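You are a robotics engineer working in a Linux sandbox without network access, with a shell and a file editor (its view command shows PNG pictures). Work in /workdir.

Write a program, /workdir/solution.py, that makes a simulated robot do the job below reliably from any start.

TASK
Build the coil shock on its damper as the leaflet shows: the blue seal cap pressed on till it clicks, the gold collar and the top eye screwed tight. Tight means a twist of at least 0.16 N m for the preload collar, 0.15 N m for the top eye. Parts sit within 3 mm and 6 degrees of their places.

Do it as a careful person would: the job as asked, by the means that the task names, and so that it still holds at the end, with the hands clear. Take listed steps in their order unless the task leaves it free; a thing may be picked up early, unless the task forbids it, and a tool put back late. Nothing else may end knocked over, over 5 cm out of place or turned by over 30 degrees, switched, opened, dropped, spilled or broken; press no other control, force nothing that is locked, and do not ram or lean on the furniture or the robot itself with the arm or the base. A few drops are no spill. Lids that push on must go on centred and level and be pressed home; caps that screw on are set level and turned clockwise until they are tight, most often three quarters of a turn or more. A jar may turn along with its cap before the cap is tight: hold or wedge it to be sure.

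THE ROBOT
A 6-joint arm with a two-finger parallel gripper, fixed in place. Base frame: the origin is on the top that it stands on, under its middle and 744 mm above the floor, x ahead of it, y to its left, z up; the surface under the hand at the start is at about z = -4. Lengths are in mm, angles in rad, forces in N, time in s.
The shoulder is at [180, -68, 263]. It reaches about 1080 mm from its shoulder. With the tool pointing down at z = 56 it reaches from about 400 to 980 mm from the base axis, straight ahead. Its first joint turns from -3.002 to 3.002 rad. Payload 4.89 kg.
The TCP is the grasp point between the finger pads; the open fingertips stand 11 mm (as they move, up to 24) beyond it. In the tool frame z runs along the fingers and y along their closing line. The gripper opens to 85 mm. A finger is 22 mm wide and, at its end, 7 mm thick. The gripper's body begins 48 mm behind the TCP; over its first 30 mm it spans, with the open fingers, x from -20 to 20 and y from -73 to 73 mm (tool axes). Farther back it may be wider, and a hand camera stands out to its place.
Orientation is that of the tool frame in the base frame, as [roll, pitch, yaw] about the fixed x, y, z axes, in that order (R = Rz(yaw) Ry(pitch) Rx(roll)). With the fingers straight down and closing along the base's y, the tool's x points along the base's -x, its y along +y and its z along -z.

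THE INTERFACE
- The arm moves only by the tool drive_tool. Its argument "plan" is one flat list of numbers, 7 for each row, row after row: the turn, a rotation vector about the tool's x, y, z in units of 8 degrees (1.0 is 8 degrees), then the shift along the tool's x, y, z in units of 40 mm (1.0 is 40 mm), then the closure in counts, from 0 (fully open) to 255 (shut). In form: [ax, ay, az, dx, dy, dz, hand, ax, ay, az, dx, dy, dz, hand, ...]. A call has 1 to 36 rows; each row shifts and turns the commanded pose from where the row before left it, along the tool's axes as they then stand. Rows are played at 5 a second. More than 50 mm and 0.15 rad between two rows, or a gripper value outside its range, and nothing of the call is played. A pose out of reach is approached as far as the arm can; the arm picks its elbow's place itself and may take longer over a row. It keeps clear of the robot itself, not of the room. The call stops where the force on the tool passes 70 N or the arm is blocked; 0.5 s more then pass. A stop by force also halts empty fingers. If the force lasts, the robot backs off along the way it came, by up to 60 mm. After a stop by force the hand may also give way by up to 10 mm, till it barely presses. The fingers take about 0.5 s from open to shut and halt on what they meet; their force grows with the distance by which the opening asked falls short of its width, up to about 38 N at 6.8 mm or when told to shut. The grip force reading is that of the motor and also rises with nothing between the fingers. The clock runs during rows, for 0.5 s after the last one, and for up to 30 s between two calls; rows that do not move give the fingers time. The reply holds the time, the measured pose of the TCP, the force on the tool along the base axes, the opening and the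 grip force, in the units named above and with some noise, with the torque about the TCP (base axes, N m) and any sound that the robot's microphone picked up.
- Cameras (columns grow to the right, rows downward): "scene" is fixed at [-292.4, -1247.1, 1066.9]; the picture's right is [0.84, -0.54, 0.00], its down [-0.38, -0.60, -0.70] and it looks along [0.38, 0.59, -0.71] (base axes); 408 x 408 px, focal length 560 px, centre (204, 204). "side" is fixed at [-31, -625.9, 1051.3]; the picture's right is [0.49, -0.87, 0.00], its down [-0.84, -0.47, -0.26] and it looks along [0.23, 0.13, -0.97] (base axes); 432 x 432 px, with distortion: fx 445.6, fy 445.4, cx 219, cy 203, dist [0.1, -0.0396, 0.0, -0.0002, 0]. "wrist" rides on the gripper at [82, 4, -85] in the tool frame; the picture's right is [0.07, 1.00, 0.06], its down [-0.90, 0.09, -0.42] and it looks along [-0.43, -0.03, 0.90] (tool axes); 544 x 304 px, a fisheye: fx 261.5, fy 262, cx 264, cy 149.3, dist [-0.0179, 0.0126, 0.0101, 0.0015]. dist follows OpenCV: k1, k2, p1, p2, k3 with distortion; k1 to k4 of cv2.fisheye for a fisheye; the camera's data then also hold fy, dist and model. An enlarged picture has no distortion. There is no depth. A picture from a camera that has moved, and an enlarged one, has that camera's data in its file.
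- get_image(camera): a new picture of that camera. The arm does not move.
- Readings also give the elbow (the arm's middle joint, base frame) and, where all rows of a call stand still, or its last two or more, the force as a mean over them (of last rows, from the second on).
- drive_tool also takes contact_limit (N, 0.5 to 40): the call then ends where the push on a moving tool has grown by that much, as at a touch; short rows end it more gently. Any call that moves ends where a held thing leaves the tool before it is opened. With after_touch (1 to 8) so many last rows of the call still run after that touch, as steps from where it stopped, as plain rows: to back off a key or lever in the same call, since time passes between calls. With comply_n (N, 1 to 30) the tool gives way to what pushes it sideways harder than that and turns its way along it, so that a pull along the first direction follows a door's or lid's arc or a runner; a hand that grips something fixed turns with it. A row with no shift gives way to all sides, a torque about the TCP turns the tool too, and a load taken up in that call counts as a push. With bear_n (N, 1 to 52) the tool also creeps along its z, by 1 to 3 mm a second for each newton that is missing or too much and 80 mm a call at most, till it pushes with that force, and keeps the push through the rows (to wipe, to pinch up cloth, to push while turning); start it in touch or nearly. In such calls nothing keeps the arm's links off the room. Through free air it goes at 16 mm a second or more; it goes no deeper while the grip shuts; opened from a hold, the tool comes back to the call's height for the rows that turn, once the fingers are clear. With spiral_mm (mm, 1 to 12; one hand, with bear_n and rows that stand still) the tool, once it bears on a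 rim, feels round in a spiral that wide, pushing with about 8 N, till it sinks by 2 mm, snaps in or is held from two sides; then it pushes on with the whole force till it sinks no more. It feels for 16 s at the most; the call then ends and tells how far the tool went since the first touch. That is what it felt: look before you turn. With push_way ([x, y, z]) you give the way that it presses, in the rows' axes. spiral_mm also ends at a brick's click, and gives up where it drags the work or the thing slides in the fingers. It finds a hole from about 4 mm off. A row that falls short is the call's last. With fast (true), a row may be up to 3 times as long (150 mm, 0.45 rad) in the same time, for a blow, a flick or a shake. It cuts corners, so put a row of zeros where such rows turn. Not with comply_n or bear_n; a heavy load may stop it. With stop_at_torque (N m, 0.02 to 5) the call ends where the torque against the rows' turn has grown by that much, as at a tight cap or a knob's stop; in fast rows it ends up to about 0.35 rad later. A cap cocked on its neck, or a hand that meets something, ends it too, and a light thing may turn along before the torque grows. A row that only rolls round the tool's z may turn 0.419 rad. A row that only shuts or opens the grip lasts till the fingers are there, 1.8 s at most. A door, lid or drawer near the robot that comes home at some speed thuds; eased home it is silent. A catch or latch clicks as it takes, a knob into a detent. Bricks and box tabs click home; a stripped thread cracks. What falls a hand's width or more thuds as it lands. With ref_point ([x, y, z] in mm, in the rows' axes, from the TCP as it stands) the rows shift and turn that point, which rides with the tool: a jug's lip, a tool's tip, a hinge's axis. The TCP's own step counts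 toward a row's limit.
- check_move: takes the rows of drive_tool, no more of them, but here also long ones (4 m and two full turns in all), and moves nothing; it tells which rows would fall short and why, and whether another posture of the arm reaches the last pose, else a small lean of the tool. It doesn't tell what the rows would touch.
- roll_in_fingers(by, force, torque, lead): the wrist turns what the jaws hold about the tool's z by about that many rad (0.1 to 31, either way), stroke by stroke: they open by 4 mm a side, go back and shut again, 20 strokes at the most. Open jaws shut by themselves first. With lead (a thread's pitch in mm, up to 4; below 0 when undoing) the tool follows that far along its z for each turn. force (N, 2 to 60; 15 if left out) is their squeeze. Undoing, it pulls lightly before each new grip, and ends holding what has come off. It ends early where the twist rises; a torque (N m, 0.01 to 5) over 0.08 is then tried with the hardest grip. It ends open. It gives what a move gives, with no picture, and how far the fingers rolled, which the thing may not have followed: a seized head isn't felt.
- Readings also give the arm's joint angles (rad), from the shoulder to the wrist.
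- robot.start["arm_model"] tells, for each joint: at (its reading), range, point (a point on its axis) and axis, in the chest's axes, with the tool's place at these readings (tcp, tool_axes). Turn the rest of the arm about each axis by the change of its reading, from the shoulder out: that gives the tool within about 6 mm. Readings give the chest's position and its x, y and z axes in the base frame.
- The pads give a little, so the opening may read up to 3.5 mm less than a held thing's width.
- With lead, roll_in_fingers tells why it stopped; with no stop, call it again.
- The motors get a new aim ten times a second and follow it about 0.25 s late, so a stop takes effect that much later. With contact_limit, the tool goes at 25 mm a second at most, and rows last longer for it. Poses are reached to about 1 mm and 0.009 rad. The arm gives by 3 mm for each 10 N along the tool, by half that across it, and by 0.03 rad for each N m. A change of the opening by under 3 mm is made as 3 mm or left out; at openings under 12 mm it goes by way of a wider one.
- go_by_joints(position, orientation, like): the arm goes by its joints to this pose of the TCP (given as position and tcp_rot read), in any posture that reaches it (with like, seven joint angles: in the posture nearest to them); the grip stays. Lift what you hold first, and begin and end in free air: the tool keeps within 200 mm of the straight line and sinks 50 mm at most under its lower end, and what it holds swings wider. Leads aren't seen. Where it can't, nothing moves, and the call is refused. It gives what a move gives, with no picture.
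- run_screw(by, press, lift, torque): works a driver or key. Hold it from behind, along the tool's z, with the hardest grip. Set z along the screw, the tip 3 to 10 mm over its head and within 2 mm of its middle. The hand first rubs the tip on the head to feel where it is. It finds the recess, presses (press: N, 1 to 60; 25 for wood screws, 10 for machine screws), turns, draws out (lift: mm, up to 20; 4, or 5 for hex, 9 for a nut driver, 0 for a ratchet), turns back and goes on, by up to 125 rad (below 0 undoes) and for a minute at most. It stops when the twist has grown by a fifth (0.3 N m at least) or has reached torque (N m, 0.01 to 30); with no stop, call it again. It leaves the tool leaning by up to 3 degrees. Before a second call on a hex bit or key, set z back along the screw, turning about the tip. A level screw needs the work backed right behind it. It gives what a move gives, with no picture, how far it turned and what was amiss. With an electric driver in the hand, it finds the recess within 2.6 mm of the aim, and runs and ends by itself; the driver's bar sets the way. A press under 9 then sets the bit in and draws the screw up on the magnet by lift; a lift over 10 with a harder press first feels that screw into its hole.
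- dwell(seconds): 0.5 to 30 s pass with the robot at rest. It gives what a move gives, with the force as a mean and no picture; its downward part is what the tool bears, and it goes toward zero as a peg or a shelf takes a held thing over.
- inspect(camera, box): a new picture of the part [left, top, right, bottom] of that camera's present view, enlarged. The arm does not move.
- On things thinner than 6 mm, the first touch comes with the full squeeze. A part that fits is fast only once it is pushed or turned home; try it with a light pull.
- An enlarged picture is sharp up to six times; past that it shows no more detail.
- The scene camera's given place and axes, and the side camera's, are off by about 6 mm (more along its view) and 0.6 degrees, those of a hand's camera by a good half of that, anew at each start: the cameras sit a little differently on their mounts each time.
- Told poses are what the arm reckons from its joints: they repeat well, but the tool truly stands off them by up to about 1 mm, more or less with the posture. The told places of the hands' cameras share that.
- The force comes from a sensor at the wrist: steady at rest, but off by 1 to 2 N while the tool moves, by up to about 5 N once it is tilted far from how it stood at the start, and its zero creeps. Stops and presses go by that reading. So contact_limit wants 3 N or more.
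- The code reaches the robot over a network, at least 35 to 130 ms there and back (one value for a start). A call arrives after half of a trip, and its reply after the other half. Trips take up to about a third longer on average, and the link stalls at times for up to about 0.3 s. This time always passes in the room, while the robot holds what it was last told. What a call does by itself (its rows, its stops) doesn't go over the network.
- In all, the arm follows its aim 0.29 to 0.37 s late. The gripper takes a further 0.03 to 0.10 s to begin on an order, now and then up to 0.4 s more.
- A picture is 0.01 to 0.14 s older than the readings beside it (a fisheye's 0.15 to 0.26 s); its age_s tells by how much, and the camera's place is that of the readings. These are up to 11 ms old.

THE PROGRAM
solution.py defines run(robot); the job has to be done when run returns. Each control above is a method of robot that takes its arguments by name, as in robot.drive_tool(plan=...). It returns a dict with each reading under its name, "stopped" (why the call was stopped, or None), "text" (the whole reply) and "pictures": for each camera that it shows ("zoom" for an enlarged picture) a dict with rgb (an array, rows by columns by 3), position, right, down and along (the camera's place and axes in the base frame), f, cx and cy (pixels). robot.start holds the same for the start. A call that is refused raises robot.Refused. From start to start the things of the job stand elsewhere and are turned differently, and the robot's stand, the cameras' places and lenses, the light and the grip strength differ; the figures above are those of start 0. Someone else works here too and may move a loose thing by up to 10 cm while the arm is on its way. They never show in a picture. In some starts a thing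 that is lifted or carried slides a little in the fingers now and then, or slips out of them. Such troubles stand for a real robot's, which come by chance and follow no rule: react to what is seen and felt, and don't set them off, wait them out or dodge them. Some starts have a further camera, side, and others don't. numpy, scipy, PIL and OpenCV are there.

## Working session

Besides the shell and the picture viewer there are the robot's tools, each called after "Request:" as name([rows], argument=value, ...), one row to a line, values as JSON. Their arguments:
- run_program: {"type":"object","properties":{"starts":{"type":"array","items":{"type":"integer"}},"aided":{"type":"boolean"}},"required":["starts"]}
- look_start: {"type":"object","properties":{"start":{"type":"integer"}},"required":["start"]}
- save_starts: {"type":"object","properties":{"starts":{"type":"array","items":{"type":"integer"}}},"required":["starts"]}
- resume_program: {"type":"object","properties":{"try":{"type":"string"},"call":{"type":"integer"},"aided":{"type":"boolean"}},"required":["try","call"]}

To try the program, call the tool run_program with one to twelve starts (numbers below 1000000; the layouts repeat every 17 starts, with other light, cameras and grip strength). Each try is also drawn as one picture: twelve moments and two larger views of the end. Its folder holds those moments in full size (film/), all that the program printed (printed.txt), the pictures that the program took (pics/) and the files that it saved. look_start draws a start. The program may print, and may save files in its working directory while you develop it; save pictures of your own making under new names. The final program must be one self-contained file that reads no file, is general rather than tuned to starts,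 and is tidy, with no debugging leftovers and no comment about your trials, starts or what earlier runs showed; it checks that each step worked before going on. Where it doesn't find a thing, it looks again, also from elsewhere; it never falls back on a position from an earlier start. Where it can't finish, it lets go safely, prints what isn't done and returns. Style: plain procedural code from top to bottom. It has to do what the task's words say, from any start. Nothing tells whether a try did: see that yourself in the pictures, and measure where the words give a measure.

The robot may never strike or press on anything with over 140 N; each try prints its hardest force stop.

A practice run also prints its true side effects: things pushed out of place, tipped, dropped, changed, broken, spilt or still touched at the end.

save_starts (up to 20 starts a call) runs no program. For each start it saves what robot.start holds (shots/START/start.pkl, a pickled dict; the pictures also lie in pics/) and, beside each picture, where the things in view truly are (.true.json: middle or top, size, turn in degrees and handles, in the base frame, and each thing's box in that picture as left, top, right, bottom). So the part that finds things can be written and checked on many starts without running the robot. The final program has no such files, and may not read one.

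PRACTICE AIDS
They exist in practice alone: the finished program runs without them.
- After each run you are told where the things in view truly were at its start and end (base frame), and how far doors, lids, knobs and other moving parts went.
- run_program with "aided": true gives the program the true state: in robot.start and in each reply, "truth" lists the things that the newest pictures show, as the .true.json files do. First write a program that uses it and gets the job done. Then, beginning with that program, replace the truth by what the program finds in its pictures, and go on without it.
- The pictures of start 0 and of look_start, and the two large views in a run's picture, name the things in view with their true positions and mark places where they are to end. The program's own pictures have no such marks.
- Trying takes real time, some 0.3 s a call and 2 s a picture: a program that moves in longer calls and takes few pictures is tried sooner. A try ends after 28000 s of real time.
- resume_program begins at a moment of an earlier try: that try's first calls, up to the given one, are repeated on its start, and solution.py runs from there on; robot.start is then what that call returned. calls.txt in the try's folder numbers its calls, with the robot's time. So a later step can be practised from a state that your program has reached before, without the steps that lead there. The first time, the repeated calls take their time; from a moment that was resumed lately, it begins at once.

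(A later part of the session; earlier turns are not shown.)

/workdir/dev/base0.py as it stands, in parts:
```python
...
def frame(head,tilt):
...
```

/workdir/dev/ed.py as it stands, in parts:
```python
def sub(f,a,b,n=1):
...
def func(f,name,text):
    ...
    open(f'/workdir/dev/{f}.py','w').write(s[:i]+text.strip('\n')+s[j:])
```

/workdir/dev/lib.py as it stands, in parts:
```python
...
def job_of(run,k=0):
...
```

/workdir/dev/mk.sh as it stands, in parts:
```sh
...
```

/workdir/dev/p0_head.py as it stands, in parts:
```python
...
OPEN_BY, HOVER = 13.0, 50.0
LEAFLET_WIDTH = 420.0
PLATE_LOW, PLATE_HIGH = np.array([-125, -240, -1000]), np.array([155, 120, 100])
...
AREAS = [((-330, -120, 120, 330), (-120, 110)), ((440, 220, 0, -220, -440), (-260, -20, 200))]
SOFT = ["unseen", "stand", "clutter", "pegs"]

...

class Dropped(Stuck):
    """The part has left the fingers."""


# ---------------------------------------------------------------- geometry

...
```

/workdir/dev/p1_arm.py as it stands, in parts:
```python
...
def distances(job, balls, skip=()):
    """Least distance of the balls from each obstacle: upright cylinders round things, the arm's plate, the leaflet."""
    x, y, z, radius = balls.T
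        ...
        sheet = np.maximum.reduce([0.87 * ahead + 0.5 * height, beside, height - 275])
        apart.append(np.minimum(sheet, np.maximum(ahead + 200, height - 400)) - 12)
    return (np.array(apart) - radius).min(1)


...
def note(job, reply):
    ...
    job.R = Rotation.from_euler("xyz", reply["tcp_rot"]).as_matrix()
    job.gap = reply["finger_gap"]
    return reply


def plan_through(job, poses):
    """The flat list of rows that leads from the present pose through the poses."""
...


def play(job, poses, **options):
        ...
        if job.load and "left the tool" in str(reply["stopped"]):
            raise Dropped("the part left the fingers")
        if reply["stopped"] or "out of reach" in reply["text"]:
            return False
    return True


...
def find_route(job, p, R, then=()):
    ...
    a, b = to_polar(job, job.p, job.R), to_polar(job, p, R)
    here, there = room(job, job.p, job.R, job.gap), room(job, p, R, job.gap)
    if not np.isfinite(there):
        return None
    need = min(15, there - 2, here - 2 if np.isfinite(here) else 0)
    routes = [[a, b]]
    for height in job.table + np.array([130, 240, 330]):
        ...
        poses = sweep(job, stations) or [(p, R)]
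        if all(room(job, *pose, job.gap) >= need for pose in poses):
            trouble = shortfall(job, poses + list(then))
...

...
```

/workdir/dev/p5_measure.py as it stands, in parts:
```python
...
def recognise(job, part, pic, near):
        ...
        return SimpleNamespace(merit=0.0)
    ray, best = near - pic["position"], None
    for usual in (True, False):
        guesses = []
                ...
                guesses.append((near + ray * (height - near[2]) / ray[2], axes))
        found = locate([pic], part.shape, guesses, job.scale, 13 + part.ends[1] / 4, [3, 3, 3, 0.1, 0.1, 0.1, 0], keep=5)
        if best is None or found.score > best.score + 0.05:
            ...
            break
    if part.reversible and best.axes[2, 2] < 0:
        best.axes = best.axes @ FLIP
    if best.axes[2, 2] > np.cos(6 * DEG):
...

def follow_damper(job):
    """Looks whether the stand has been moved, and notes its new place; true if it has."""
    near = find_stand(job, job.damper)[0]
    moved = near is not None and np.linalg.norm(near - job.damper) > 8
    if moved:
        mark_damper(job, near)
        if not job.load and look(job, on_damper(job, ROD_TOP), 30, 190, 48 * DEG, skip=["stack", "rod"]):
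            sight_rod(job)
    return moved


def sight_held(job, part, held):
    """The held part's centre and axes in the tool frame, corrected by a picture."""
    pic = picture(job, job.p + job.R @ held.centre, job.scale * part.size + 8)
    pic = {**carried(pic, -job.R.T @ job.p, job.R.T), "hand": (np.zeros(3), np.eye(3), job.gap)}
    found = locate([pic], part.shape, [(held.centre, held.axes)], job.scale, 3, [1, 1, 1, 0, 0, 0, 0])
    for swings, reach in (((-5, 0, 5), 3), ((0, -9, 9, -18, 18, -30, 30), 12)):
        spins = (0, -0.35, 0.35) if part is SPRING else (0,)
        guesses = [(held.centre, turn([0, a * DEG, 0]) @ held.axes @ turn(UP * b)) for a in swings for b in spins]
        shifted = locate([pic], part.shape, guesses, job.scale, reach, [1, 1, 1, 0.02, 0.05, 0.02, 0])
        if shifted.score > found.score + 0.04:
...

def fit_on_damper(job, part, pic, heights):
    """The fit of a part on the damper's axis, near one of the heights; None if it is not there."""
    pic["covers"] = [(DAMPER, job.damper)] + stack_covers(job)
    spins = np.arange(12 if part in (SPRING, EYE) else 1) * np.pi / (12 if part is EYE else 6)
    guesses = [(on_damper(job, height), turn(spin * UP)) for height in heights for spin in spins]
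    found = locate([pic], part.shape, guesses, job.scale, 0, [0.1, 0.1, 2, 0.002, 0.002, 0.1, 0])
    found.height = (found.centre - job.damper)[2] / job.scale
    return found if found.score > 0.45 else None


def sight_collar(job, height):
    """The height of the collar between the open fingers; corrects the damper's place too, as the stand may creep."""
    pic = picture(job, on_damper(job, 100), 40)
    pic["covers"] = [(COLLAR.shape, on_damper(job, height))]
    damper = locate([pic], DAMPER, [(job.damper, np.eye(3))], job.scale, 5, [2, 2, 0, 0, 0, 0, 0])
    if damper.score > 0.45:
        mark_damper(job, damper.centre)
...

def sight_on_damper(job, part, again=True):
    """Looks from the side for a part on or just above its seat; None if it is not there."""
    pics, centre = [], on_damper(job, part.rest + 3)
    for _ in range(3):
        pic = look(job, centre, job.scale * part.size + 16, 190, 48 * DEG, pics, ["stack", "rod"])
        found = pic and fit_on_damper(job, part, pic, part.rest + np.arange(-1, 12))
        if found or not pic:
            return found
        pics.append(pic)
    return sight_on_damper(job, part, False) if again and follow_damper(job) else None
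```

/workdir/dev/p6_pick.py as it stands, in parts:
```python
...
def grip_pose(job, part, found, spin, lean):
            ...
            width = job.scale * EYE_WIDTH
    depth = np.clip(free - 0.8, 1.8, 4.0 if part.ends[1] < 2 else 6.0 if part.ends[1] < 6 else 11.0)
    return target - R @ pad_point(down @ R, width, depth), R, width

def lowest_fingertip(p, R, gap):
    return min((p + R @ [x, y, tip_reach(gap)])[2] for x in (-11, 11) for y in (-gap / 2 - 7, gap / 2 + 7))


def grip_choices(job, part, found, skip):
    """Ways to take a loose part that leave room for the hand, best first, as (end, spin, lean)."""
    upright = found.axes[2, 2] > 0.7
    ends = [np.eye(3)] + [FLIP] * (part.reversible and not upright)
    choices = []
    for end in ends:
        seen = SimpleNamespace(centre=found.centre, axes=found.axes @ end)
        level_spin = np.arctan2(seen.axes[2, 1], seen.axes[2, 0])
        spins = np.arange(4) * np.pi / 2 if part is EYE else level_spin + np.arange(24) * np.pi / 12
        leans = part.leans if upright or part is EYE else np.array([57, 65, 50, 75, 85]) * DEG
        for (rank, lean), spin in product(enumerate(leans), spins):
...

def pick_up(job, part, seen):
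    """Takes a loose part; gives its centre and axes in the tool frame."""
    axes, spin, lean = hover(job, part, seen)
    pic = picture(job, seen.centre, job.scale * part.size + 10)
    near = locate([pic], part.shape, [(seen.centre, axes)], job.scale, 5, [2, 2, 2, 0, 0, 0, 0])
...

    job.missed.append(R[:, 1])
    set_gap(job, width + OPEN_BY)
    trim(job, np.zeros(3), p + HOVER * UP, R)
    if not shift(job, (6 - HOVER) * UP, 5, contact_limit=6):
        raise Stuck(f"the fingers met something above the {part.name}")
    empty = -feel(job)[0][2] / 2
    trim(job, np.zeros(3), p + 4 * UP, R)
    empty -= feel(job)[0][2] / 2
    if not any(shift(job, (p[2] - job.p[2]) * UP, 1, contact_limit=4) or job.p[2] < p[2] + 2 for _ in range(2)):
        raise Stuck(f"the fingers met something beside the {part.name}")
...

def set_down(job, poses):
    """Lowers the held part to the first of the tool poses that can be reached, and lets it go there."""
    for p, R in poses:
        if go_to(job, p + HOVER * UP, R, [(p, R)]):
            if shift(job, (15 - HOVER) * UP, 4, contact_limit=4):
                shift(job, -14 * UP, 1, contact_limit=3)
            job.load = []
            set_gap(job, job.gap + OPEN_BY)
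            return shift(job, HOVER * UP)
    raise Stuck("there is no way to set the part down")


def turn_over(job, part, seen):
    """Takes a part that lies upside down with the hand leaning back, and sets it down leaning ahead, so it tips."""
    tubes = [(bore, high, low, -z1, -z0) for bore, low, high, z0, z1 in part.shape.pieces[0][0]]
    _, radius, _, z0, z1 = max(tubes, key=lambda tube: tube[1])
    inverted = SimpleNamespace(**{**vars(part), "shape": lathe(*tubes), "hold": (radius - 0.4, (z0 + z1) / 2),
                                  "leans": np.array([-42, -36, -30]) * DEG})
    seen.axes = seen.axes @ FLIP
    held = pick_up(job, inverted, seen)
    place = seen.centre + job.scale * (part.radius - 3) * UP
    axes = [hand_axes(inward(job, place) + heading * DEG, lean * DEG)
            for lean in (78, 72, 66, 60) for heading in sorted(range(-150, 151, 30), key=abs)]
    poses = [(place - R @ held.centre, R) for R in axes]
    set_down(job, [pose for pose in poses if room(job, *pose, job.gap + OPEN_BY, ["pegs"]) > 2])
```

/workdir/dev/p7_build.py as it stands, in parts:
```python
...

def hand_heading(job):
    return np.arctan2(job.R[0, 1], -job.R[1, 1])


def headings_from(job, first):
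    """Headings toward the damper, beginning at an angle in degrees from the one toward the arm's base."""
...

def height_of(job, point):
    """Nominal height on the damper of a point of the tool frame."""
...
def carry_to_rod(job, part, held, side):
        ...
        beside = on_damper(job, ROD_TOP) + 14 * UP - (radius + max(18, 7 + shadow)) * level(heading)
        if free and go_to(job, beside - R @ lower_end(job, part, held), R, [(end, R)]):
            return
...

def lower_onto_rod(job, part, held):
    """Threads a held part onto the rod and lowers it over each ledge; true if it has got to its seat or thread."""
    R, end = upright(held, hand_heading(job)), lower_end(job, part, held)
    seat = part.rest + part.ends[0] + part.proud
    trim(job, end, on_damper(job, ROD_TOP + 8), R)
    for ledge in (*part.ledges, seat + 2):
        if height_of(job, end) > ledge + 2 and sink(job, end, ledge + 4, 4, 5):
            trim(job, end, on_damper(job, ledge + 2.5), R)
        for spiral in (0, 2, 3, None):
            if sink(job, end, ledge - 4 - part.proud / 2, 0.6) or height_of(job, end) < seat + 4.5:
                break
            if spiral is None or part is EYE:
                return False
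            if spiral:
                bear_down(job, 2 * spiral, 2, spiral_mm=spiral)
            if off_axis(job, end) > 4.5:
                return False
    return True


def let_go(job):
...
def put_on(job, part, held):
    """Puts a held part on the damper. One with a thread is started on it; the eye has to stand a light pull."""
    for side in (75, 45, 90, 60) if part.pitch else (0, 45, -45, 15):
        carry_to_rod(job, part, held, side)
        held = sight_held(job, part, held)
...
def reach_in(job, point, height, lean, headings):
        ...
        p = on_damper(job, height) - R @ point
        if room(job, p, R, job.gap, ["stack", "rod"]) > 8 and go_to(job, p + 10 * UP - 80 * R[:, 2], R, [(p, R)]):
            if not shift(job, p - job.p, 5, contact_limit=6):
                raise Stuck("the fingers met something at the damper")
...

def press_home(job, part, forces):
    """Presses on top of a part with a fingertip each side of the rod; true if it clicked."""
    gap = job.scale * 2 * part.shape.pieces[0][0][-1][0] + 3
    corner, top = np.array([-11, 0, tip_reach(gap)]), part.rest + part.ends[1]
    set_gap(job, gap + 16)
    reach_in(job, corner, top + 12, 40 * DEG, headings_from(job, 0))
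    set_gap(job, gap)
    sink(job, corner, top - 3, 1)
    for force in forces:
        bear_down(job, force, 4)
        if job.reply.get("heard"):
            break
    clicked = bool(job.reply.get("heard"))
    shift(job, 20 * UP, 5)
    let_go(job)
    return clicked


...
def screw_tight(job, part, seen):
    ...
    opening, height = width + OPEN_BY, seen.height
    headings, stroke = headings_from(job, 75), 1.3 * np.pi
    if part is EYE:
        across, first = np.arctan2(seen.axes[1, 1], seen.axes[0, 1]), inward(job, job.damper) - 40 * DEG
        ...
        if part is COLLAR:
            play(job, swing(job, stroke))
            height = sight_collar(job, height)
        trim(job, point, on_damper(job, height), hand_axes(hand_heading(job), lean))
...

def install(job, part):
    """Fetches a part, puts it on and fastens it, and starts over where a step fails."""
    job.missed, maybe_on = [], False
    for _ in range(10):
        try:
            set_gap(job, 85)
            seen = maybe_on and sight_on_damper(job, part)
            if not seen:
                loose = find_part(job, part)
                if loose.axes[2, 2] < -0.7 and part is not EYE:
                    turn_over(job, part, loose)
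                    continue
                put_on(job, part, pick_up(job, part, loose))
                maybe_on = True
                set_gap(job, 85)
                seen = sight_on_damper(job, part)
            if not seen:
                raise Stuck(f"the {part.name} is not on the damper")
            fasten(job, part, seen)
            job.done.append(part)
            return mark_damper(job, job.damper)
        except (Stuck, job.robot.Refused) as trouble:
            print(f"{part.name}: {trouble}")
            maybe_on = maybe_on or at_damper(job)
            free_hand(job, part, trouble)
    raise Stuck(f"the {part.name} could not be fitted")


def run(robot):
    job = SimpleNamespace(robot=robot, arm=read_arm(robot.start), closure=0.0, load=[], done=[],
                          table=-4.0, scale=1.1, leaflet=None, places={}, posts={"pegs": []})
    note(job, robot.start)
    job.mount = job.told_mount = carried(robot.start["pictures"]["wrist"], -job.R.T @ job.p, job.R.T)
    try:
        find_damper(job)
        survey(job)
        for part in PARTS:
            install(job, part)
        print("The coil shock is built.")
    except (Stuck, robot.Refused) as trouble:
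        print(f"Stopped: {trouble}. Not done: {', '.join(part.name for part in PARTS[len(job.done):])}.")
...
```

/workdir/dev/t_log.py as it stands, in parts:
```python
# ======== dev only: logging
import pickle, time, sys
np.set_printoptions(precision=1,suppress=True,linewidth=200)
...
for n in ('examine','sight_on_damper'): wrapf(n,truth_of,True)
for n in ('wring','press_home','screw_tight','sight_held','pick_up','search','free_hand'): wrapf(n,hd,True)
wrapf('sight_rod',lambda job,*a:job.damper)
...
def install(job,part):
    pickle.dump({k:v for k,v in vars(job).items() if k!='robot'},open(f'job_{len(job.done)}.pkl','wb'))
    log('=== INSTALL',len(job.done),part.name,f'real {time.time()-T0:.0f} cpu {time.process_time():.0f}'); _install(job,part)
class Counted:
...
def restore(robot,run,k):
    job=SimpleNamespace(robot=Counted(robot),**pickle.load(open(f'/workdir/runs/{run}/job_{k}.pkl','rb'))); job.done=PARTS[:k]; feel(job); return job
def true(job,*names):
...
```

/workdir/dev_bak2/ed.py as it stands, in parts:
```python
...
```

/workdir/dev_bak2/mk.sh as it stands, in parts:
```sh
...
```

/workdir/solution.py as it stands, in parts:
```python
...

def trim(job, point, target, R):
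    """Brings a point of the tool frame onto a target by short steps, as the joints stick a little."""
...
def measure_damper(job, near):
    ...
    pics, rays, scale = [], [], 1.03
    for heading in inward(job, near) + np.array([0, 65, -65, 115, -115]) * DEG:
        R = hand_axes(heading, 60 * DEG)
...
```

View /tmp/a.png

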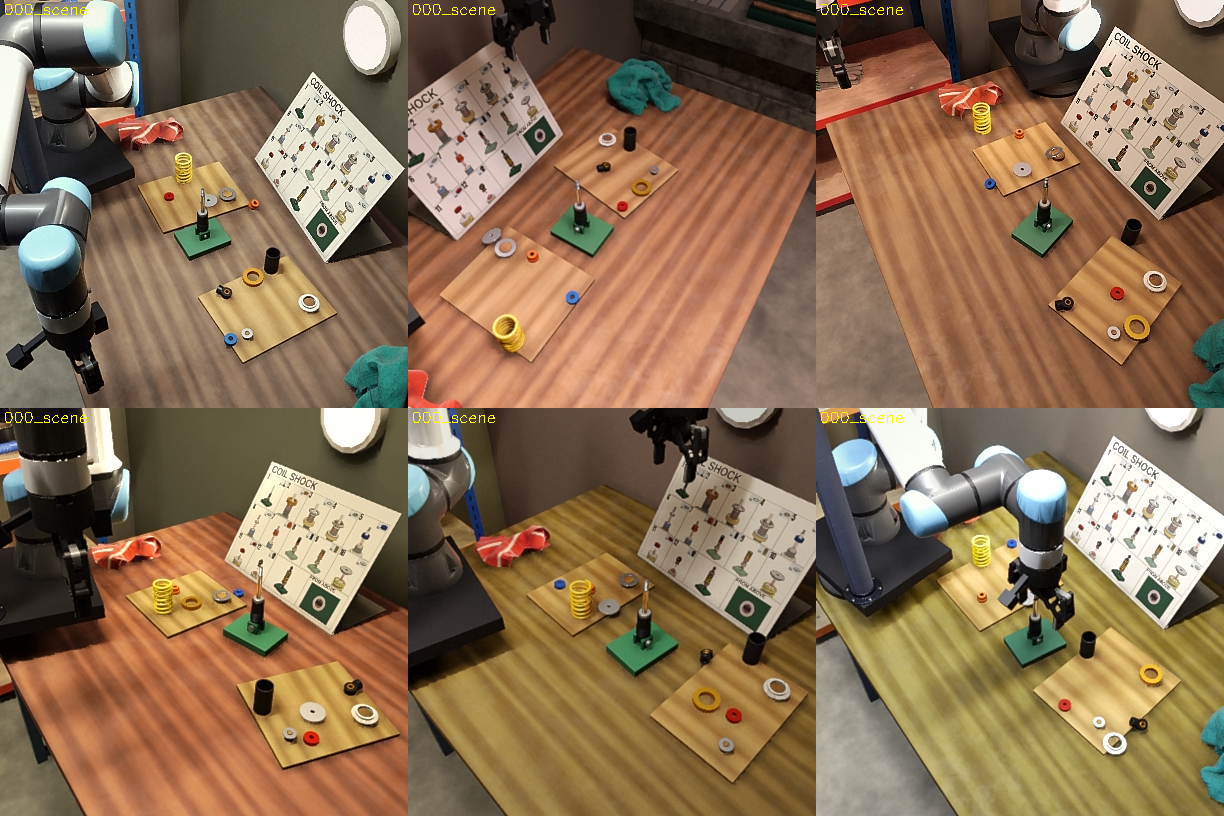

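```bash
cd /workdir && python3 - <<'E'
exec(open('/workdir/dev/ed.py').read())
sub('p1_arm','np.minimum(sheet, np.maximum(ahead + 200, height - 400))','np.minimum(sheet, ahead + WALL_BEHIND)')
sub('p1_arm','''each obstacle: upright cylinders round things, the arm's plate, the leaflet."""''','''each post (x, y, radius, top), the arm's plate, and the leaflet or wall."""''')
sub('p0_head','LEAFLET_WIDTH = 420.0','LEAFLET_WIDTH, WALL_BEHIND = 420.0, 210.0')
func('p1_arm','room','''
def rooms(job, p, R, gap, skip=()):
    """Distance of the arm, the hand and its load at a pose from each obstacle and from the table."""
    links = arm_balls(job.arm, p, R)
    if links is None:
        return np.array([-np.inf])
    hand = np.vstack([hand_balls(job, gap), *job.load])
    hand[:, :3] = p + hand[:, :3] @ R.T
    balls = np.vstack([links + [0, 0, 0, job.berth], hand])
    bulky = balls[:len(balls) - len(job.load)]
    bulky = bulky[bulky[:, 3] > 0]
    return np.append(distances(job, balls, skip), (bulky[:, 2] - bulky[:, 3]).min() - job.table - 12)


def room(job, p, R, gap, skip=()):
    """Clearance at a pose; below zero where the arm cannot stand."""
    return rooms(job, p, R, gap, skip).min()
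''')
sub('p1_arm','''            raise Dropped("the part left the fingers")
''','''            raise Dropped("the part left the fingers")
        if "blocked" in str(reply["stopped"]):
            job.berth = min(job.berth + 12, 36)
''')
sub('p1_arm','''    here, there = room(job, job.p, job.R, job.gap), room(job, p, R, job.gap)
    if not np.isfinite(there):
        return None
    need = min(15, there - 2, here - 2 if np.isfinite(here) else 0)
''','''    here, there = rooms(job, job.p, job.R, job.gap), rooms(job, p, R, job.gap)
    unchecked = 0 if np.isfinite(here).all() else 2
    need = np.minimum(15, np.minimum(there, 2 if unchecked else here) - 2)
''')
sub('p1_arm','if all(room(job, *pose, job.gap) >= need for pose in poses):','if all((rooms(job, *pose, job.gap) >= need).all() for pose in poses[unchecked:]):')
func('p1_arm','go_to','''
def go_to(job, p, R, then=(), skip=()):
    """Travels to a pose that is clear of all but the posts in `skip`; false, with nothing moved, if it cannot."""
    route = room(job, p, R, job.gap, skip) > 0 and find_route(job, p, R, then)
    if route and not play(job, route + route[-1:]):
        raise Stuck("the arm was stopped on its way")
    return bool(route)
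''')

# recognition
sub('p5_measure','''    if part.reversible and best.axes[2, 2] < 0:
''','''    if not part.reversible and part is not EYE and best.score > 0.5:
        guesses = [(best.centre + along * best.axes[:, 2], best.axes @ FLIP) for along in (-5, 0, 5)]
        best = max(best, locate([pic], part.shape, guesses, job.scale, 2, freedom), key=lambda found: found.evidence)
    if part.reversible and best.axes[2, 2] < 0:
''')
sub('p5_measure','''13 + part.ends[1] / 4, [3, 3, 3, 0.1, 0.1, 0.1, 0], keep=5)''','''13 + part.ends[1] / 4, freedom, keep=5)''')
sub('p5_measure','''    ray, best = near - pic["position"], None
''','''    ray, best, freedom = near - pic["position"], None, [3, 3, 3, 0.1, 0.1, 0.1, 0]
''')
func('p5_measure','follow_damper','''
def follow_damper(job):
    """Looks whether the rod is still in its place, and else finds it again close by; true if it has moved."""
    def look_at_rod(half):
        return look(job, on_damper(job, ROD_TOP - half / 2), half, 190 + half, 48 * DEG, skip=ON_DAMPER)

    before = job.damper
    if not (look_at_rod(20) and sight_rod(job)):
        near = find_stand(job, before)[0]
        mark_damper(job, before if near is None else near)
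        pic, shock = look_at_rod(90), lathe()
        shock.pieces = DAMPER.pieces + [(tubes, origin + part.rest * UP, axes)
                                        for part in job.done for tubes, origin, axes in part.shape.pieces]
        guesses = [(place, np.eye(3)) for place in grid(job.damper + [15, 15, 0], 60, 30).reshape(-1, 3)]
        if pic:
            mark_damper(job, locate([pic], shock, guesses, job.scale, 16, [3, 3, 0, 0, 0, 0, 0]).centre)
        if not (pic and look_at_rod(20) and sight_rod(job)):
            mark_damper(job, before)
    return np.linalg.norm(job.damper - before) > 1
''')
sub('p0_head','SOFT = ["unseen", "stand", "clutter", "pegs"]','SOFT, ON_DAMPER = ["unseen", "stand", "clutter", "pegs"], ["stack", "rod"]')
for f in ('p5_measure','p7_build'): sub(f,'["stack", "rod"]','ON_DAMPER',0)
func('p5_measure','fit_on_damper','''
def fit_on_damper(job, part, pic, heights):
    """The fit of a part round the damper's axis, level or askew, near one of the heights; None if it is not there."""
    pic["covers"] = [(DAMPER, job.damper)] + stack_covers(job)
    spins = np.arange(12 if part in (SPRING, EYE) else 1) * np.pi / (12 if part is EYE else 6)
    guesses = [(on_damper(job, height), turn(spin * UP)) for height in heights for spin in spins]
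    found = locate([pic], part.shape, guesses, job.scale, 0, [0.1, 0.1, 2, 0.002, 0.002, 0.1, 0])
    tilts = [turn(a * DEG * level(k * np.pi / 3)) for a in ((3,) if part.ends[1] > 10 else (6, 14, 24)) for k in range(6)]
    centres = [found.centre] + [on_damper(job, height) for height in heights[::2] if found.score < 0.5]
    guesses = [(centre, tilt @ found.axes) for centre in centres for tilt in tilts]
    askew = locate([pic], part.shape, guesses, job.scale, 0, [0.2, 0.2, 2, 0.1, 0.1, 0.1, 0])
    if askew.score > max(found.score + 0.08, 0.55):
        found = askew
    found.height = (found.centre - job.damper)[2] / job.scale
    return found if found.score > 0.45 else None
''')
func('p5_measure','sight_on_damper','''
def sight_on_damper(job, part, again=True):
    """Looks from the side for a part on its seat or caught above it; None if it is not on the damper."""
    pics = []
    for above in (12, 12, ROD_TOP - part.ends[0] - part.rest):
        centre, half = on_damper(job, part.rest + above / 2 - 3), job.scale * (part.size + above / 2) + 10
        pic = look(job, centre, half, 184 + above / 2, 48 * DEG, pics, ON_DAMPER)
        found = pic and fit_on_damper(job, part, pic, part.rest + np.arange(-1, above))
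        if not pic or found and (found.score > 0.55 or found.height < part.rest + 12):
            return found
        pics.append(pic)
    return sight_on_damper(job, part, False) if again and follow_damper(job) else None
''')

# picking
sub('p6_pick','''    depth = np.clip(free - 0.8,''','''    free -= (OPEN_BY / 2 + 7) * abs(R[2, 1]) / (np.hypot(*R[:2, 1]) + 1e-6)
    depth = np.clip(free - 0.8,''')
func('p6_pick','lowest_fingertip','''
def lowest_fingertip(p, R, gap):
    return min((p + R @ [x, y, tip_reach(gap)])[2] for x in (-11, 11) for y in (-gap / 2 - 7, gap / 2 + 7))


def along_pads(R):
    """The steepest way up that runs along the faces of the pads."""
    return unit(UP - R[2, 1] * R[:, 1])


def working_leans(part, found):
    """Leans against a loose part's axis with which the hand can both take it and put it on the damper."""
    return part.leans if found.axes[2, 2] > 0.7 or part is EYE else np.array([57, 65, 50, 75, 85]) * DEG
''')
func('p6_pick','grip_choices','''
def grip_choices(job, part, found, leans, skip):
    """Ways to take a loose part that leave room for the hand, best first, as (its axes, spin, lean)."""
    choices = []
    for axes in [found.axes] + [found.axes @ FLIP] * bool(part.reversible and found.axes[2, 2] <= 0.7):
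        seen = SimpleNamespace(centre=found.centre, axes=axes)
        spins = np.arange(4) * np.pi / 2 if part is EYE else np.arctan2(axes[2, 1], axes[2, 0]) + np.arange(24) * np.pi / 12
        for (rank, lean), spin in product(enumerate(leans), spins):
            p, R, width = grip_pose(job, part, seen, spin, lean)
            if R[2, 2] > -0.3 or abs(R[2, 1]) > 0.72 or lowest_fingertip(p, R, width) < job.table - 2.5:
                continue
            space = min(room(job, p + lift * along_pads(R), R, gap, [part.name, *skip])
                        for lift, gap in ((0, width), (0, width + OPEN_BY), (HOVER, width + OPEN_BY)))
            if space > 1.5:
                cost = 0.6 * rank + 12 / min(space, 15) + 0.4 * abs(to_polar(job, p, R)[3]) + 12 * abs(R[2, 1])
                choices.append((cost + sum(3 * (R[:, 1] @ way) ** 4 for way in job.missed), axes, spin, lean))
    return [choice[1:] for choice in sorted(choices, key=lambda choice: choice[0])]
''')
func('p6_pick','hover','''
def hover(job, part, found, leans):
    """Brings the hand over a loose part, wide open if there is room; gives the choice of grip, or None if there is none."""
    for skip in ([part.name], [part.name, *SOFT]):
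        for axes, spin, lean in grip_choices(job, part, found, leans, skip):
            p, R, width = grip_pose(job, part, SimpleNamespace(centre=found.centre, axes=axes), spin, lean)
            over = p + HOVER * along_pads(R)
            roomy = all(room(job, over, R, gap, skip) > 6 for gap in np.linspace(85, width + OPEN_BY, 4))
            gap = 85 if roomy else width + OPEN_BY
            if abs(gap - job.gap) > 3:
                set_gap(job, gap)
            if go_to(job, over, R, [(p - 3 * UP, R)], skip):
                return axes, spin, lean
    return None
''')
sub('p6_pick','''def pick_up(job, part, seen):
    """Takes a loose part; gives its centre and axes in the tool frame."""
    axes, spin, lean = hover(job, part, seen)
''','''def pick_up(job, part, seen, leans):
    """Takes a loose part; gives its centre and axes in the tool frame, or None if there is no room for the hand."""
    choice = hover(job, part, seen, leans)
    if not choice:
        return None
    axes, spin, lean = choice
''')
sub('p6_pick','''    job.missed.append(R[:, 1])
    set_gap(job, width + OPEN_BY)
    trim(job, np.zeros(3), p + HOVER * UP, R)
    if not shift(job, (6 - HOVER) * UP, 5, contact_limit=6):''','''    away = along_pads(R)
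    job.missed.append(R[:, 1])
    set_gap(job, width + OPEN_BY)
    trim(job, np.zeros(3), p + HOVER * away, R)
    if not shift(job, (6 - HOVER) * away, 5, contact_limit=6):''')
sub('p6_pick','trim(job, np.zeros(3), p + 4 * UP, R)','trim(job, np.zeros(3), p + 4 * away, R)')
sub('p6_pick','shift(job, (p[2] - job.p[2]) * UP, 1, contact_limit=4)','shift(job, (p - job.p) @ away * away, 1, contact_limit=4)')
func('p6_pick','set_down','''
def set_down(job, poses):
    """Lowers the held part to the first of the tool poses that can be reached, and lets it go there."""
    for p, R in poses:
        if go_to(job, p + HOVER * UP, R, [(p, R)], job.posts):
            if shift(job, (15 - HOVER) * UP, 4, contact_limit=5):
                shift(job, -14 * UP, 1, contact_limit=4)
            job.load = []
            set_gap(job, job.gap + OPEN_BY)
            return shift(job, HOVER * along_pads(R))
    raise Stuck("there is no way to set the part down")


def open_places(job, part):
    """Places on the table round the damper where a part has room to lie, the roomiest first."""
    places = [job.damper + reach * level(a * DEG) for reach in (150, 210) for a in range(0, 360, 20)]
    spaces = [min(clearance(job, np.array([[*place, 0]])), 90) for place in places]
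    return [places[i] for i in np.argsort(spaces, kind="stable")[::-1] if spaces[i] > job.scale * part.size + 15]


def move_clear(job, part, seen):
    """Takes a hemmed-in part from above and sets it down in the open, turned so that the hand can take it as it must."""
    held = pick_up(job, part, seen, np.arccos(np.clip(seen.axes[2, 2], -1, 1)) + np.array([0, 15, -15, 30, -30, 45]) * DEG)
    if not held:
        raise Stuck(f"there is no room to take the {part.name}")

    def poses():
        for place, angle in product(open_places(job, part), (0, 60, -60, 120, -120, 180)):
            R = turn(angle * DEG * UP) @ job.taken_at[1]
            lying = SimpleNamespace(centre=place + depth_below(job, part, R @ held.axes) * UP, axes=R @ held.axes)
            p = lying.centre - R @ held.centre
            if room(job, p, R, job.gap + OPEN_BY) > 2 and grip_choices(job, part, lying, working_leans(part, lying)[:3], []):
                yield p, R

    set_down(job, poses())


def upside_down(part):
    """The description of a part as it is when it lies on its top."""
    tubes = [(bore, high, low, -z1, -z0) for bore, low, high, z0, z1 in part.shape.pieces[0][0]]
    _, radius, _, z0, z1 = max(tubes, key=lambda tube: tube[1])
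    return SimpleNamespace(**{**vars(part), "shape": lathe(*tubes), "hold": (radius - 0.4, (z0 + z1) / 2),
                              "leans": np.array([-42, -36, -30]) * DEG})
''')
func('p6_pick','turn_over','''
def turn_over(job, part, held):
    """Stands a part that was taken with the hand leaning back on its rim with the hand leaning ahead, so that it tips."""
    taken = job.taken_at[0] + job.taken_at[1] @ held.centre
    places = [taken + job.scale * part.ends[0] * UP] + open_places(job, part)
    poses = []
    for place, lean, heading in product(places, (78, 72, 66), sorted(range(-150, 151, 30), key=abs)):
        R = hand_axes(inward(job, place) + heading * DEG, lean * DEG)
        poses.append((place + depth_below(job, part, R @ held.axes) * UP - R @ held.centre, R))
    set_down(job, (pose for pose in poses if room(job, *pose, job.gap + OPEN_BY, ["pegs"]) > 2))


def fetch(job, part):
    """Takes a loose part so that it can go onto the damper; first turns it over or moves it clear where it needs that."""
    for _ in range(5):
        set_gap(job, 85)
        seen, lying = find_part(job, part), part
        if seen.axes[2, 2] < -0.7 and part is not EYE:
            seen.axes, lying = seen.axes @ FLIP, upside_down(part)
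        held = pick_up(job, lying, seen, working_leans(lying, seen))
        if not held:
            move_clear(job, lying, seen)
        elif lying is part:
            return held
        else:
            turn_over(job, lying, held)
        job.places[part.name] = (job.p + 15 * job.R[:, 2]) * [1, 1, 0] + (job.table + 10) * UP
    raise Stuck(f"the {part.name} does not lie so that it can be taken")
''')
E
```

```text
(no output)
```

```bash
cd /workdir && python3 - <<'E'
exec(open('/workdir/dev/ed.py').read())
sub('p7_build','''def hand_heading(job):
    return np.arctan2(job.R[0, 1], -job.R[1, 1])


''','')
sub('p1_arm','''def plan_through(job, poses):''','''def hand_heading(job):
    return np.arctan2(job.R[0, 1], -job.R[1, 1])


def plan_through(job, poses):''')
sub('p6_pick','''        if not held:
            move_clear(job, lying, seen)
        elif lying is part:
            return held
        else:
            turn_over(job, lying, held)
        job.places[part.name] = (job.p + 15 * job.R[:, 2]) * [1, 1, 0] + (job.table + 10) * UP
''','''        if held and lying is part:
            return held
        if held:
            turn_over(job, lying, held)
        else:
            move_clear(job, lying, seen)
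        job.places[part.name] = below_hand(job)
''')
sub('p6_pick','''def fetch(job, part):''','''def below_hand(job):
    return job.p * [1, 1, 0] + (job.table + 10) * UP


def fetch(job, part):''')
sub('p7_build','''def height_of(job, point):''','''def roomiest_side(job, point, height, lean, gap):
    """The angle for `headings_from` at which the longest free clockwise swing round the damper begins."""
    sides, runs = range(-105, 76, 15), [0]
    for side in sides:
        R = hand_axes(inward(job, job.damper) + side * DEG, lean)
        runs.append(runs[-1] + 1 if room(job, on_damper(job, height) - R @ point, R, gap, ON_DAMPER) > 8 else 0)
    return sides[np.argmax(runs[1:])]


def height_of(job, point):''')
sub('p7_build','''R, [(end, R)]):''','''R, [(end, R)], ["rod"]):''')
func('p7_build','lower_onto_rod','''
def lower_onto_rod(job, part, held):
    """Threads a held part onto the rod and lowers it over each ledge; true if it has got to its seat or thread."""
    R, end = upright(held, hand_heading(job)), lower_end(job, part, held)
    seat = part.rest + part.ends[0] + part.proud
    trim(job, end, on_damper(job, min(ROD_TOP + 8, height_of(job, end) + 2)), R)
    for ledge in (*part.ledges, seat + 2):
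        if height_of(job, end) > ledge + 2 and sink(job, end, ledge + 4, 4, 5):
            trim(job, end, on_damper(job, ledge + 2.5), R)
        for spiral, near_enough in ((0, 1.5), (2, 3.5), (3, 4.5), (None, 4.5)):
            if sink(job, end, ledge - 4 - part.proud / 2, 0.6) or height_of(job, end) < seat + near_enough:
                break
            if spiral is None or spiral and part is EYE:
                return False
            if spiral:
                bear_down(job, 2 * spiral, 2, spiral_mm=spiral)
            if off_axis(job, end) > 4.5:
                return False
    return True
''')
sub('p7_build','''    for side in (75, 45, 90, 60) if part.pitch else (0, 45, -45, 15):
''','''    sides = np.array([0, -45, 45, -15])
    if part.pitch:
        sides += roomiest_side(job, held.centre, part.rest, np.arccos(-held.axes[2, 2]), job.gap + OPEN_BY)
    for side in np.minimum(sides, 90):
''')
sub('p7_build','''R, [(p, R)]):
            if not shift(job, p - job.p, 5''','''R, [(p, R)], ON_DAMPER):
            if not shift(job, p - job.p, 5''')
sub('p7_build','''        if room(job, p, R, job.gap, ON_DAMPER) > 8 and go_to(job, p + 10 * UP - 80 * R[:, 2], R, [(p, R)], ON_DAMPER):''',
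'''        before = p + 10 * UP - 80 * R[:, 2]
        if room(job, p, R, job.gap, ON_DAMPER) > 8 and go_to(job, before, R, [(p, R)], ON_DAMPER):''')
sub('p7_build','reach_in(job, corner, top + 12, 40 * DEG, headings_from(job, 0))','reach_in(job, corner, top + 12, (40 if top > HEAD_TOP else 54) * DEG, headings_from(job, 0))')
sub('p7_build','''def press_home(job, part, forces):''','''def press_home(job, part, seen, forces):''')
sub('p7_build','''corner, top = np.array([-11, 0, tip_reach(gap)]), part.rest + part.ends[1]''','''corner, top = np.array([-11, 0, tip_reach(gap)]), seen.height + part.ends[1]''')
sub('p7_build','''    sink(job, corner, top - 3, 1)
''','''    sink(job, corner, top - 4, 1)
''')
sub('p7_build','''    headings, stroke = headings_from(job, 75), 1.3 * np.pi
''','''    headings = headings_from(job, roomiest_side(job, np.array([-7, 0, 14]), part.rest, lean, opening))
    stroke = 1.3 * np.pi
''')
func('p7_build','fasten','''
def seated(seen, height):
    return bool(seen) and seen.height < height + 2.2 and seen.axes[2, 2] > np.cos(4.5 * DEG)


def lower_again(job, part, seen, side):
    """Takes hold of a part that has caught on the damper, and lowers it to its seat."""
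    width, lean = 2 * job.scale * part.hold[0], max(part.leans[0], 32 * DEG)
    point = pad_point(-UP @ hand_axes(0, lean), width, np.clip(part.ends[1] / 2, 2.5, 11))
    set_gap(job, width + OPEN_BY + 4)
    reach_in(job, point, seen.height + part.hold[1], lean, headings_from(job, side))
    set_gap(job, width - part.squeeze)
    if not width - 6 < job.gap < width + 3:
        raise Stuck(f"the fingers missed the {part.name} on the damper")
    held = SimpleNamespace(centre=point - job.scale * part.hold[1] * UP @ job.R, axes=job.R.T)
    set_load(job, part, held)
    lower_onto_rod(job, part, held)
    let_go(job)


def settle(job, part, seen):
    """Brings a part that sits high or askew on the damper down to its seat or thread; gives its new fit."""
    for attempt in range(4):
        if not seen or seated(seen, part.rest + part.proud) or part is CAP and seen.height < part.rest + 6:
            break
        if attempt % 2 or part.pitch or part.ends[1] > 10 or seen.height > part.rest + 12:
            lower_again(job, part, seen, (0, 60, -45, -15)[attempt])
        else:
            press_home(job, part, seen, [6 + 3 * attempt])
        set_gap(job, 85)
        seen = sight_on_damper(job, part)
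    if not seen:
        raise Stuck(f"the {part.name} is not on the damper")
    return seen


def fasten(job, part, seen):
    """Screws or presses home a part that is on the damper, where it needs that, and checks where it sits."""
    if part.pitch:
        screw_tight(job, part, seen)
        seen = sight_on_damper(job, part)
    elif part is CAP:
        if not press_home(job, part, seen, (12, 20, 28, 36, 44, 52)):
            raise Stuck("the seal cap did not click")
        seen = sight_on_damper(job, part)
    if not seated(seen, part.rest + 0.5):
        raise Stuck(f"the {part.name} is not on its seat")
''')
E
sed -n '/^def at_damper/,$p' dev/p7_build.py | head -5; grep -h "snap\|click" runs/032*/log.txt runs/026*/log.txt | cut -c1-100;  grep -h "! [a-z]" runs/03*/log.txt runs/026*/log.txt | awk '{print $4}' | sort | uniq -c
```

```text
def at_damper(job):
    return off_axis(job, np.zeros(3)) < 35


def free_hand(job, part, trouble):
   749 #497    ! snap None [ 224.3 -455.3  134.9] [-1.7, 2.3, 27.8] 13.6
   693 #456    ! snap None [174.2 506.5 135.5] [0.1, -5.2, 22.0] 14.0
   663 #420    ! snap None [292.7 559.4 138.9] [-1.3, 0.6, 18.4] 14.8
   744 #486    ! snap None [ 230.4 -555.4  134.4] [-0.3, -0.8, 10.5] 13.6
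   913 #597    ! snap None [ 348.7 -455.8  134. ] [-5.6, 7.8, 27.8] 14.0
   801 #516    ! snap None [ 259.1 -470.7  138.9] [-2.2, 1.5, 18.5] 14.1
   771 #463    ! snap None [ 240.6 -498.1  147.4] [-2.3, 2.9, 25.1] 15.1
   698 #441    ! snap None [ 295.2 -290.7  146.6] [-2.4, 3.1, 35.1] 15.1
   769 #490    ! snap None [ 399.9 -366.2  140.8] [-1.7, 3.6, 18.9] 14.8
   732 #445    ! snap None [ 352.2 -323.2  138. ] [0.9, 3.3, 29.7] 14.3
   771 #564    ! snap None [ 199.1 -411.4  142.7] [-1.0, 1.6, 16.8] 14.7
   890 #751    ! snap None [ 254.4 -476.7  129.9] [1.2, 4.3, 18.6] 14.0
   622 #385    ! snap None [ 417.7 -395.3  138.7] [0.7, 1.0, 26.4] 14.3
   830 #682    ! snap None [ 334.7 -382.   135.2] [-1.6, 4.3, 27.5] 13.9
     14 snap
      2 thud
```

```bash
cd /workdir && python3 - <<'E'
exec(open('/workdir/dev/ed.py').read())
sub('p0_head','''class Dropped(Stuck):
    """The part has left the fingers."""


''','')
sub('p6_pick','''def below_hand(job):
    return job.p * [1, 1, 0] + (job.table + 10) * UP


''','')
sub('p1_arm','''def plan_through(job, poses):''','''def below_hand(job):
    return job.p * [1, 1, 0] + (job.table + 10) * UP


def plan_through(job, poses):''')
sub('p1_arm','''            raise Dropped("the part left the fingers")
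''','''            name = PARTS[len(job.done)].name
            job.load, job.places[name] = [], below_hand(job)
            raise Stuck(f"the {name} left the fingers")
''')
sub('p1_arm','''    job.gap = reply["finger_gap"]
''','''    job.gap = reply["finger_gap"]
    job.clicked |= any(sound in str(reply.get("heard")) for sound in ("snap", "click"))
''')
sub('p7_build','''each side of the rod; true if it clicked."""''','''each side of the rod, harder and harder till it clicks."""''')
sub('p7_build','''        if job.reply.get("heard"):
            break
    clicked = bool(job.reply.get("heard"))
    shift(job, 20 * UP, 5)
    let_go(job)
    return clicked
''','''        if job.clicked:
            break
    shift(job, 20 * UP, 5)
    let_go(job)
''')
sub('p7_build','''        if not press_home(job, part, seen, (12, 20, 28, 36, 44, 52)):
''','''        press_home(job, part, seen, (12, 20, 28, 36, 44, 52))
        if not job.clicked:
''')
sub('p7_build','''    seat = part.rest + part.ends[0] + part.proud
''','''    seat = part.rest + part.ends[0] + part.proud
    job.maybe_on = True
''')
s=open('dev/p7_build.py').read(); s=s[:s.index('def at_damper')]+'''def install(job, part):
    """Fetches a part, unless it is on the damper already, puts it on and fastens it."""
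    seen = job.maybe_on and sight_on_damper(job, part)
    if not seen:
        job.maybe_on = False
        put_on(job, part, fetch(job, part))
        seen = sight_on_damper(job, part)
    fasten(job, part, settle(job, part, seen))
    job.done.append(part)
    mark_damper(job, job.damper)


def free_hand(job):
    """Leaves the hand empty and in the open after a step has failed."""
    at_damper = off_axis(job, np.zeros(3)) < 35
    if job.load and not (at_damper and height_of(job, job.load[0][:3]) < ROD_TOP - 3):
        p, R = job.taken_at
        others = [(np.r_[place[:2], p[2] - BOARD], R) for place in open_places(job, PARTS[len(job.done)])]
        set_down(job, [(p, R)] + [pose for pose in others if room(job, *pose, job.gap + OPEN_BY) > 2])
        return
    if at_damper:
        let_go(job)
    elif job.reply["grasp_force"] > 3:
        set_gap(job, job.gap + OPEN_BY)
    shift(job, HOVER * UP)


def persist(job, attempts, step, *arguments):
    """Does a step; where it fails, frees the hand and starts it over. True if it got done."""
    for attempt in range(attempts + 1):
        try:
            if attempt > 0:
                free_hand(job)
            if attempt < attempts:
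                step(job, *arguments)
                return True
        except (Stuck, job.robot.Refused) as trouble:
            print(f"Trouble: {trouble}.")
    return False


def run(robot):
    job = SimpleNamespace(robot=robot, arm=read_arm(robot.start), closure=0.0, load=[], done=[], clicked=False, berth=0,
                          table=-4.0, scale=1.1, leaflet=None, places={}, posts={"pegs": []})
    note(job, robot.start)
    job.mount = job.told_mount = carried(robot.start["pictures"]["wrist"], -job.R.T @ job.p, job.R.T)
    if persist(job, 3, find_damper) and persist(job, 3, survey):
        for part in PARTS:
            job.missed, job.maybe_on, job.clicked, job.berth = [], False, False, 0
            if not persist(job, 12, install, part):
                break
    left = [part.name for part in PARTS[len(job.done):]]
    print(f"Not fitted: {', '.join(left)}." if left else "The coil shock is built.")
    rise(job, 300)
'''
open('dev/p7_build.py','w').write(s)
sub('p7_build','''        set_gap(job, 85)
        seen = sight_on_damper(job, part)
    if not seen:''','''        seen = sight_on_damper(job, part)
    if not seen:''')
sub('p5_measure','''    pics = []
    for above in''','''    set_gap(job, 85)
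    pics = []
    for above in''')
sub('t_log',"for n in ('wring',","for n in ('move_clear','lower_again','wring',")
sub('t_log',"""    pickle.dump({k:v for k,v in vars(job).items() if k!='robot'},open(f'job_{len(job.done)}.pkl','wb'))
    log('=== INSTALL',""","""    first=not os.path.exists(f'job_{len(job.done)}.pkl')
    pickle.dump({k:v for k,v in vars(job).items() if k!='robot'},open(f'job_{len(job.done)}.pkl' if first else f'job_{len(job.done)}_{NCALL[0]}.pkl','wb'))
    log('=== INSTALL' if first else '== again',""")
sub('t_log','import pickle, time, sys','import pickle, time, sys, os')
sub('t_log',"""job.done=PARTS[:k]; feel(job); return job""","""job.done=PARTS[:int(str(k).split('_')[0])]; job.missed,job.maybe_on,job.clicked,job.berth=[],False,False,0; feel(job); return job""")
s=open('dev/t_log.py').read()
s+='''_print=print
def print(*a,**k):
    _print(*a,**k)
    if not k: log('>>>',*a)
'''
open('dev/t_log.py','w').write(s)
E
grep -n "set_gap(job, 85)" dev/p*.py; sed -n '/^def put_on/,/^def reach_in/p' dev/p7_build.py
```

```text
dev/p5_measure.py:205:    set_gap(job, 85)
dev/p6_pick.py:216:        set_gap(job, 85)
def put_on(job, part, held):
    """Puts a held part on the damper. One with a thread is started on it; the eye has to stand a light pull."""
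    sides = np.array([0, -45, 45, -15])
    if part.pitch:
        sides += roomiest_side(job, held.centre, part.rest, np.arccos(-held.axes[2, 2]), job.gap + OPEN_BY)
    for side in np.minimum(sides, 90):
        carry_to_rod(job, part, held, side)
        held = sight_held(job, part, held)
        if not sight_rod(job):
            follow_damper(job)
            continue
        if lower_onto_rod(job, part, held):
            if part.pitch:
                twist(job, 1.2 * np.pi, 2 * part.pitch, 0.5)
            if part is not EYE or not shift(job, 5 * UP, 0.3, contact_limit=4):
                return let_go(job)
        depth = (ROD_TOP + 15 - height_of(job, lower_end(job, part, held))) * job.scale
        if not shift(job, depth * UP, 2, contact_limit=6):
            return let_go(job)
    raise Stuck(f"the {part.name} does not go onto the damper")


def reach_in(job, point, height, lean, headings):
```

```bash
cd /workdir && python3 - <<'E'
exec(open('/workdir/dev/ed.py').read())
sub('p7_build','table=-4.0, scale=1.1, leaflet=None,','table=-4.0, scale=1.1, damper=np.zeros(3), leaflet=None,')
sub('p7_build','    rise(job, 300)\n','    persist(job, 1, rise, 300)\n')
sub('p7_build','(2, 3.5), (3, 4.5)','(2, 4), (3, 4.5)')
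sub('p7_build','''        if not seen or seated(seen, part.rest + part.proud) or part is CAP and seen.height < part.rest + 6:
            break
''','''        if not seen or part is EYE or seated(seen, part.rest + part.proud) or part is CAP and seen.height < part.rest + 6:
            break
''')
sub('p5_measure','    set_gap(job, 85)\n','    open_wide(job)\n')
sub('p6_pick','        set_gap(job, 85)\n','        open_wide(job)\n')
sub('p1_arm','''def trim(job, point''','''def open_wide(job):
    """Opens the fingers fully, above the tallest of the loose parts."""
    if job.gap < 83:
        rise(job, 130)
        set_gap(job, 85)


def trim(job, point''')
sub('p4_survey','[0, 65, -65, 115, -115]','[0, 65, -65, 100, -100, 35, -35]')
E
dev/mk.sh dev/t_log.py; python3 -m pyflakes solution.py 2>/dev/null | head; cat > /tmp/q.py <<'E'
exec(open('/workdir/dev/lib.py').read())
import time
for s in (34,37,38,39,40,42,43,44,45,49,50):
    job=job_of(f'032_start{s}'); job.load=[]
    o=''
    for side in range(-120,136,15):
        R=hand_axes(inward(job,job.damper)+side*DEG,58*DEG); r=room(job,on_damper(job,72.7)-R@[-7,0,14],R,64,ON_DAMPER)
        o+=f'{r:4.0f}' if np.isfinite(r) else '   x'
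    print(s,o,roomiest_side(job,np.array([-7,0,14]),72.7,58*DEG,64))
E
python3 /tmp/q.py
```

```text
1746 solution.py
34  -47 -36 -20   5  33  50  50  50  50  50  50  50  50  50  50  39  -4 -44 75
37   51  51  51  51  51  51  51  51  51  51  51  51  51  51  48  11  -8  -9 75
38   54  54  54  54  54  54  54  54  54  54  54  54  54  54  54  31   9   7 75
39  -10  -3  17  45  51  51  51  48  42  45  31  15  11  20  41  51  27 -10 75
40   30  38  51  51  51  51  51  49  51  51  51  51  50  45  51  49   1 -20 75
42  -23 -13   4  30  51  51  51  51  51  51  51  51  51  51  51  51  21 -27 75
43  -29 -20  -2  24  37  38  48  44  50  55  55  55  50  42  47  55  13 -18 75
44  -56 -11  13  33  55  55  55  55  55  55  55  55  55  55  55  55   8 -34 75
45   49  54  54  54  54  54  54  54  54  54  54  50  49  54  54  37   1 -10 75
49    8  31  49  53  53  53  53  53  53  53  31  20  22  37  53  53  39 -12 75
50  -82 -57 -40 -20   6  34  50  52  52  52  52  52  52  52  52  35 -14 -39 75
```

```bash
cd /workdir && python3 - <<'E'
exec(open('/workdir/dev/ed.py').read())
sub('p7_build','''            play(job, swing(job, stroke))
            height = sight_collar''','''            play(job, swing(job, 105 * DEG - wrap(hand_heading(job) - inward(job, job.damper))))
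            height = sight_collar''')
E
dev/mk.sh dev/t_log.py
```

```text
1746 solution.py
```

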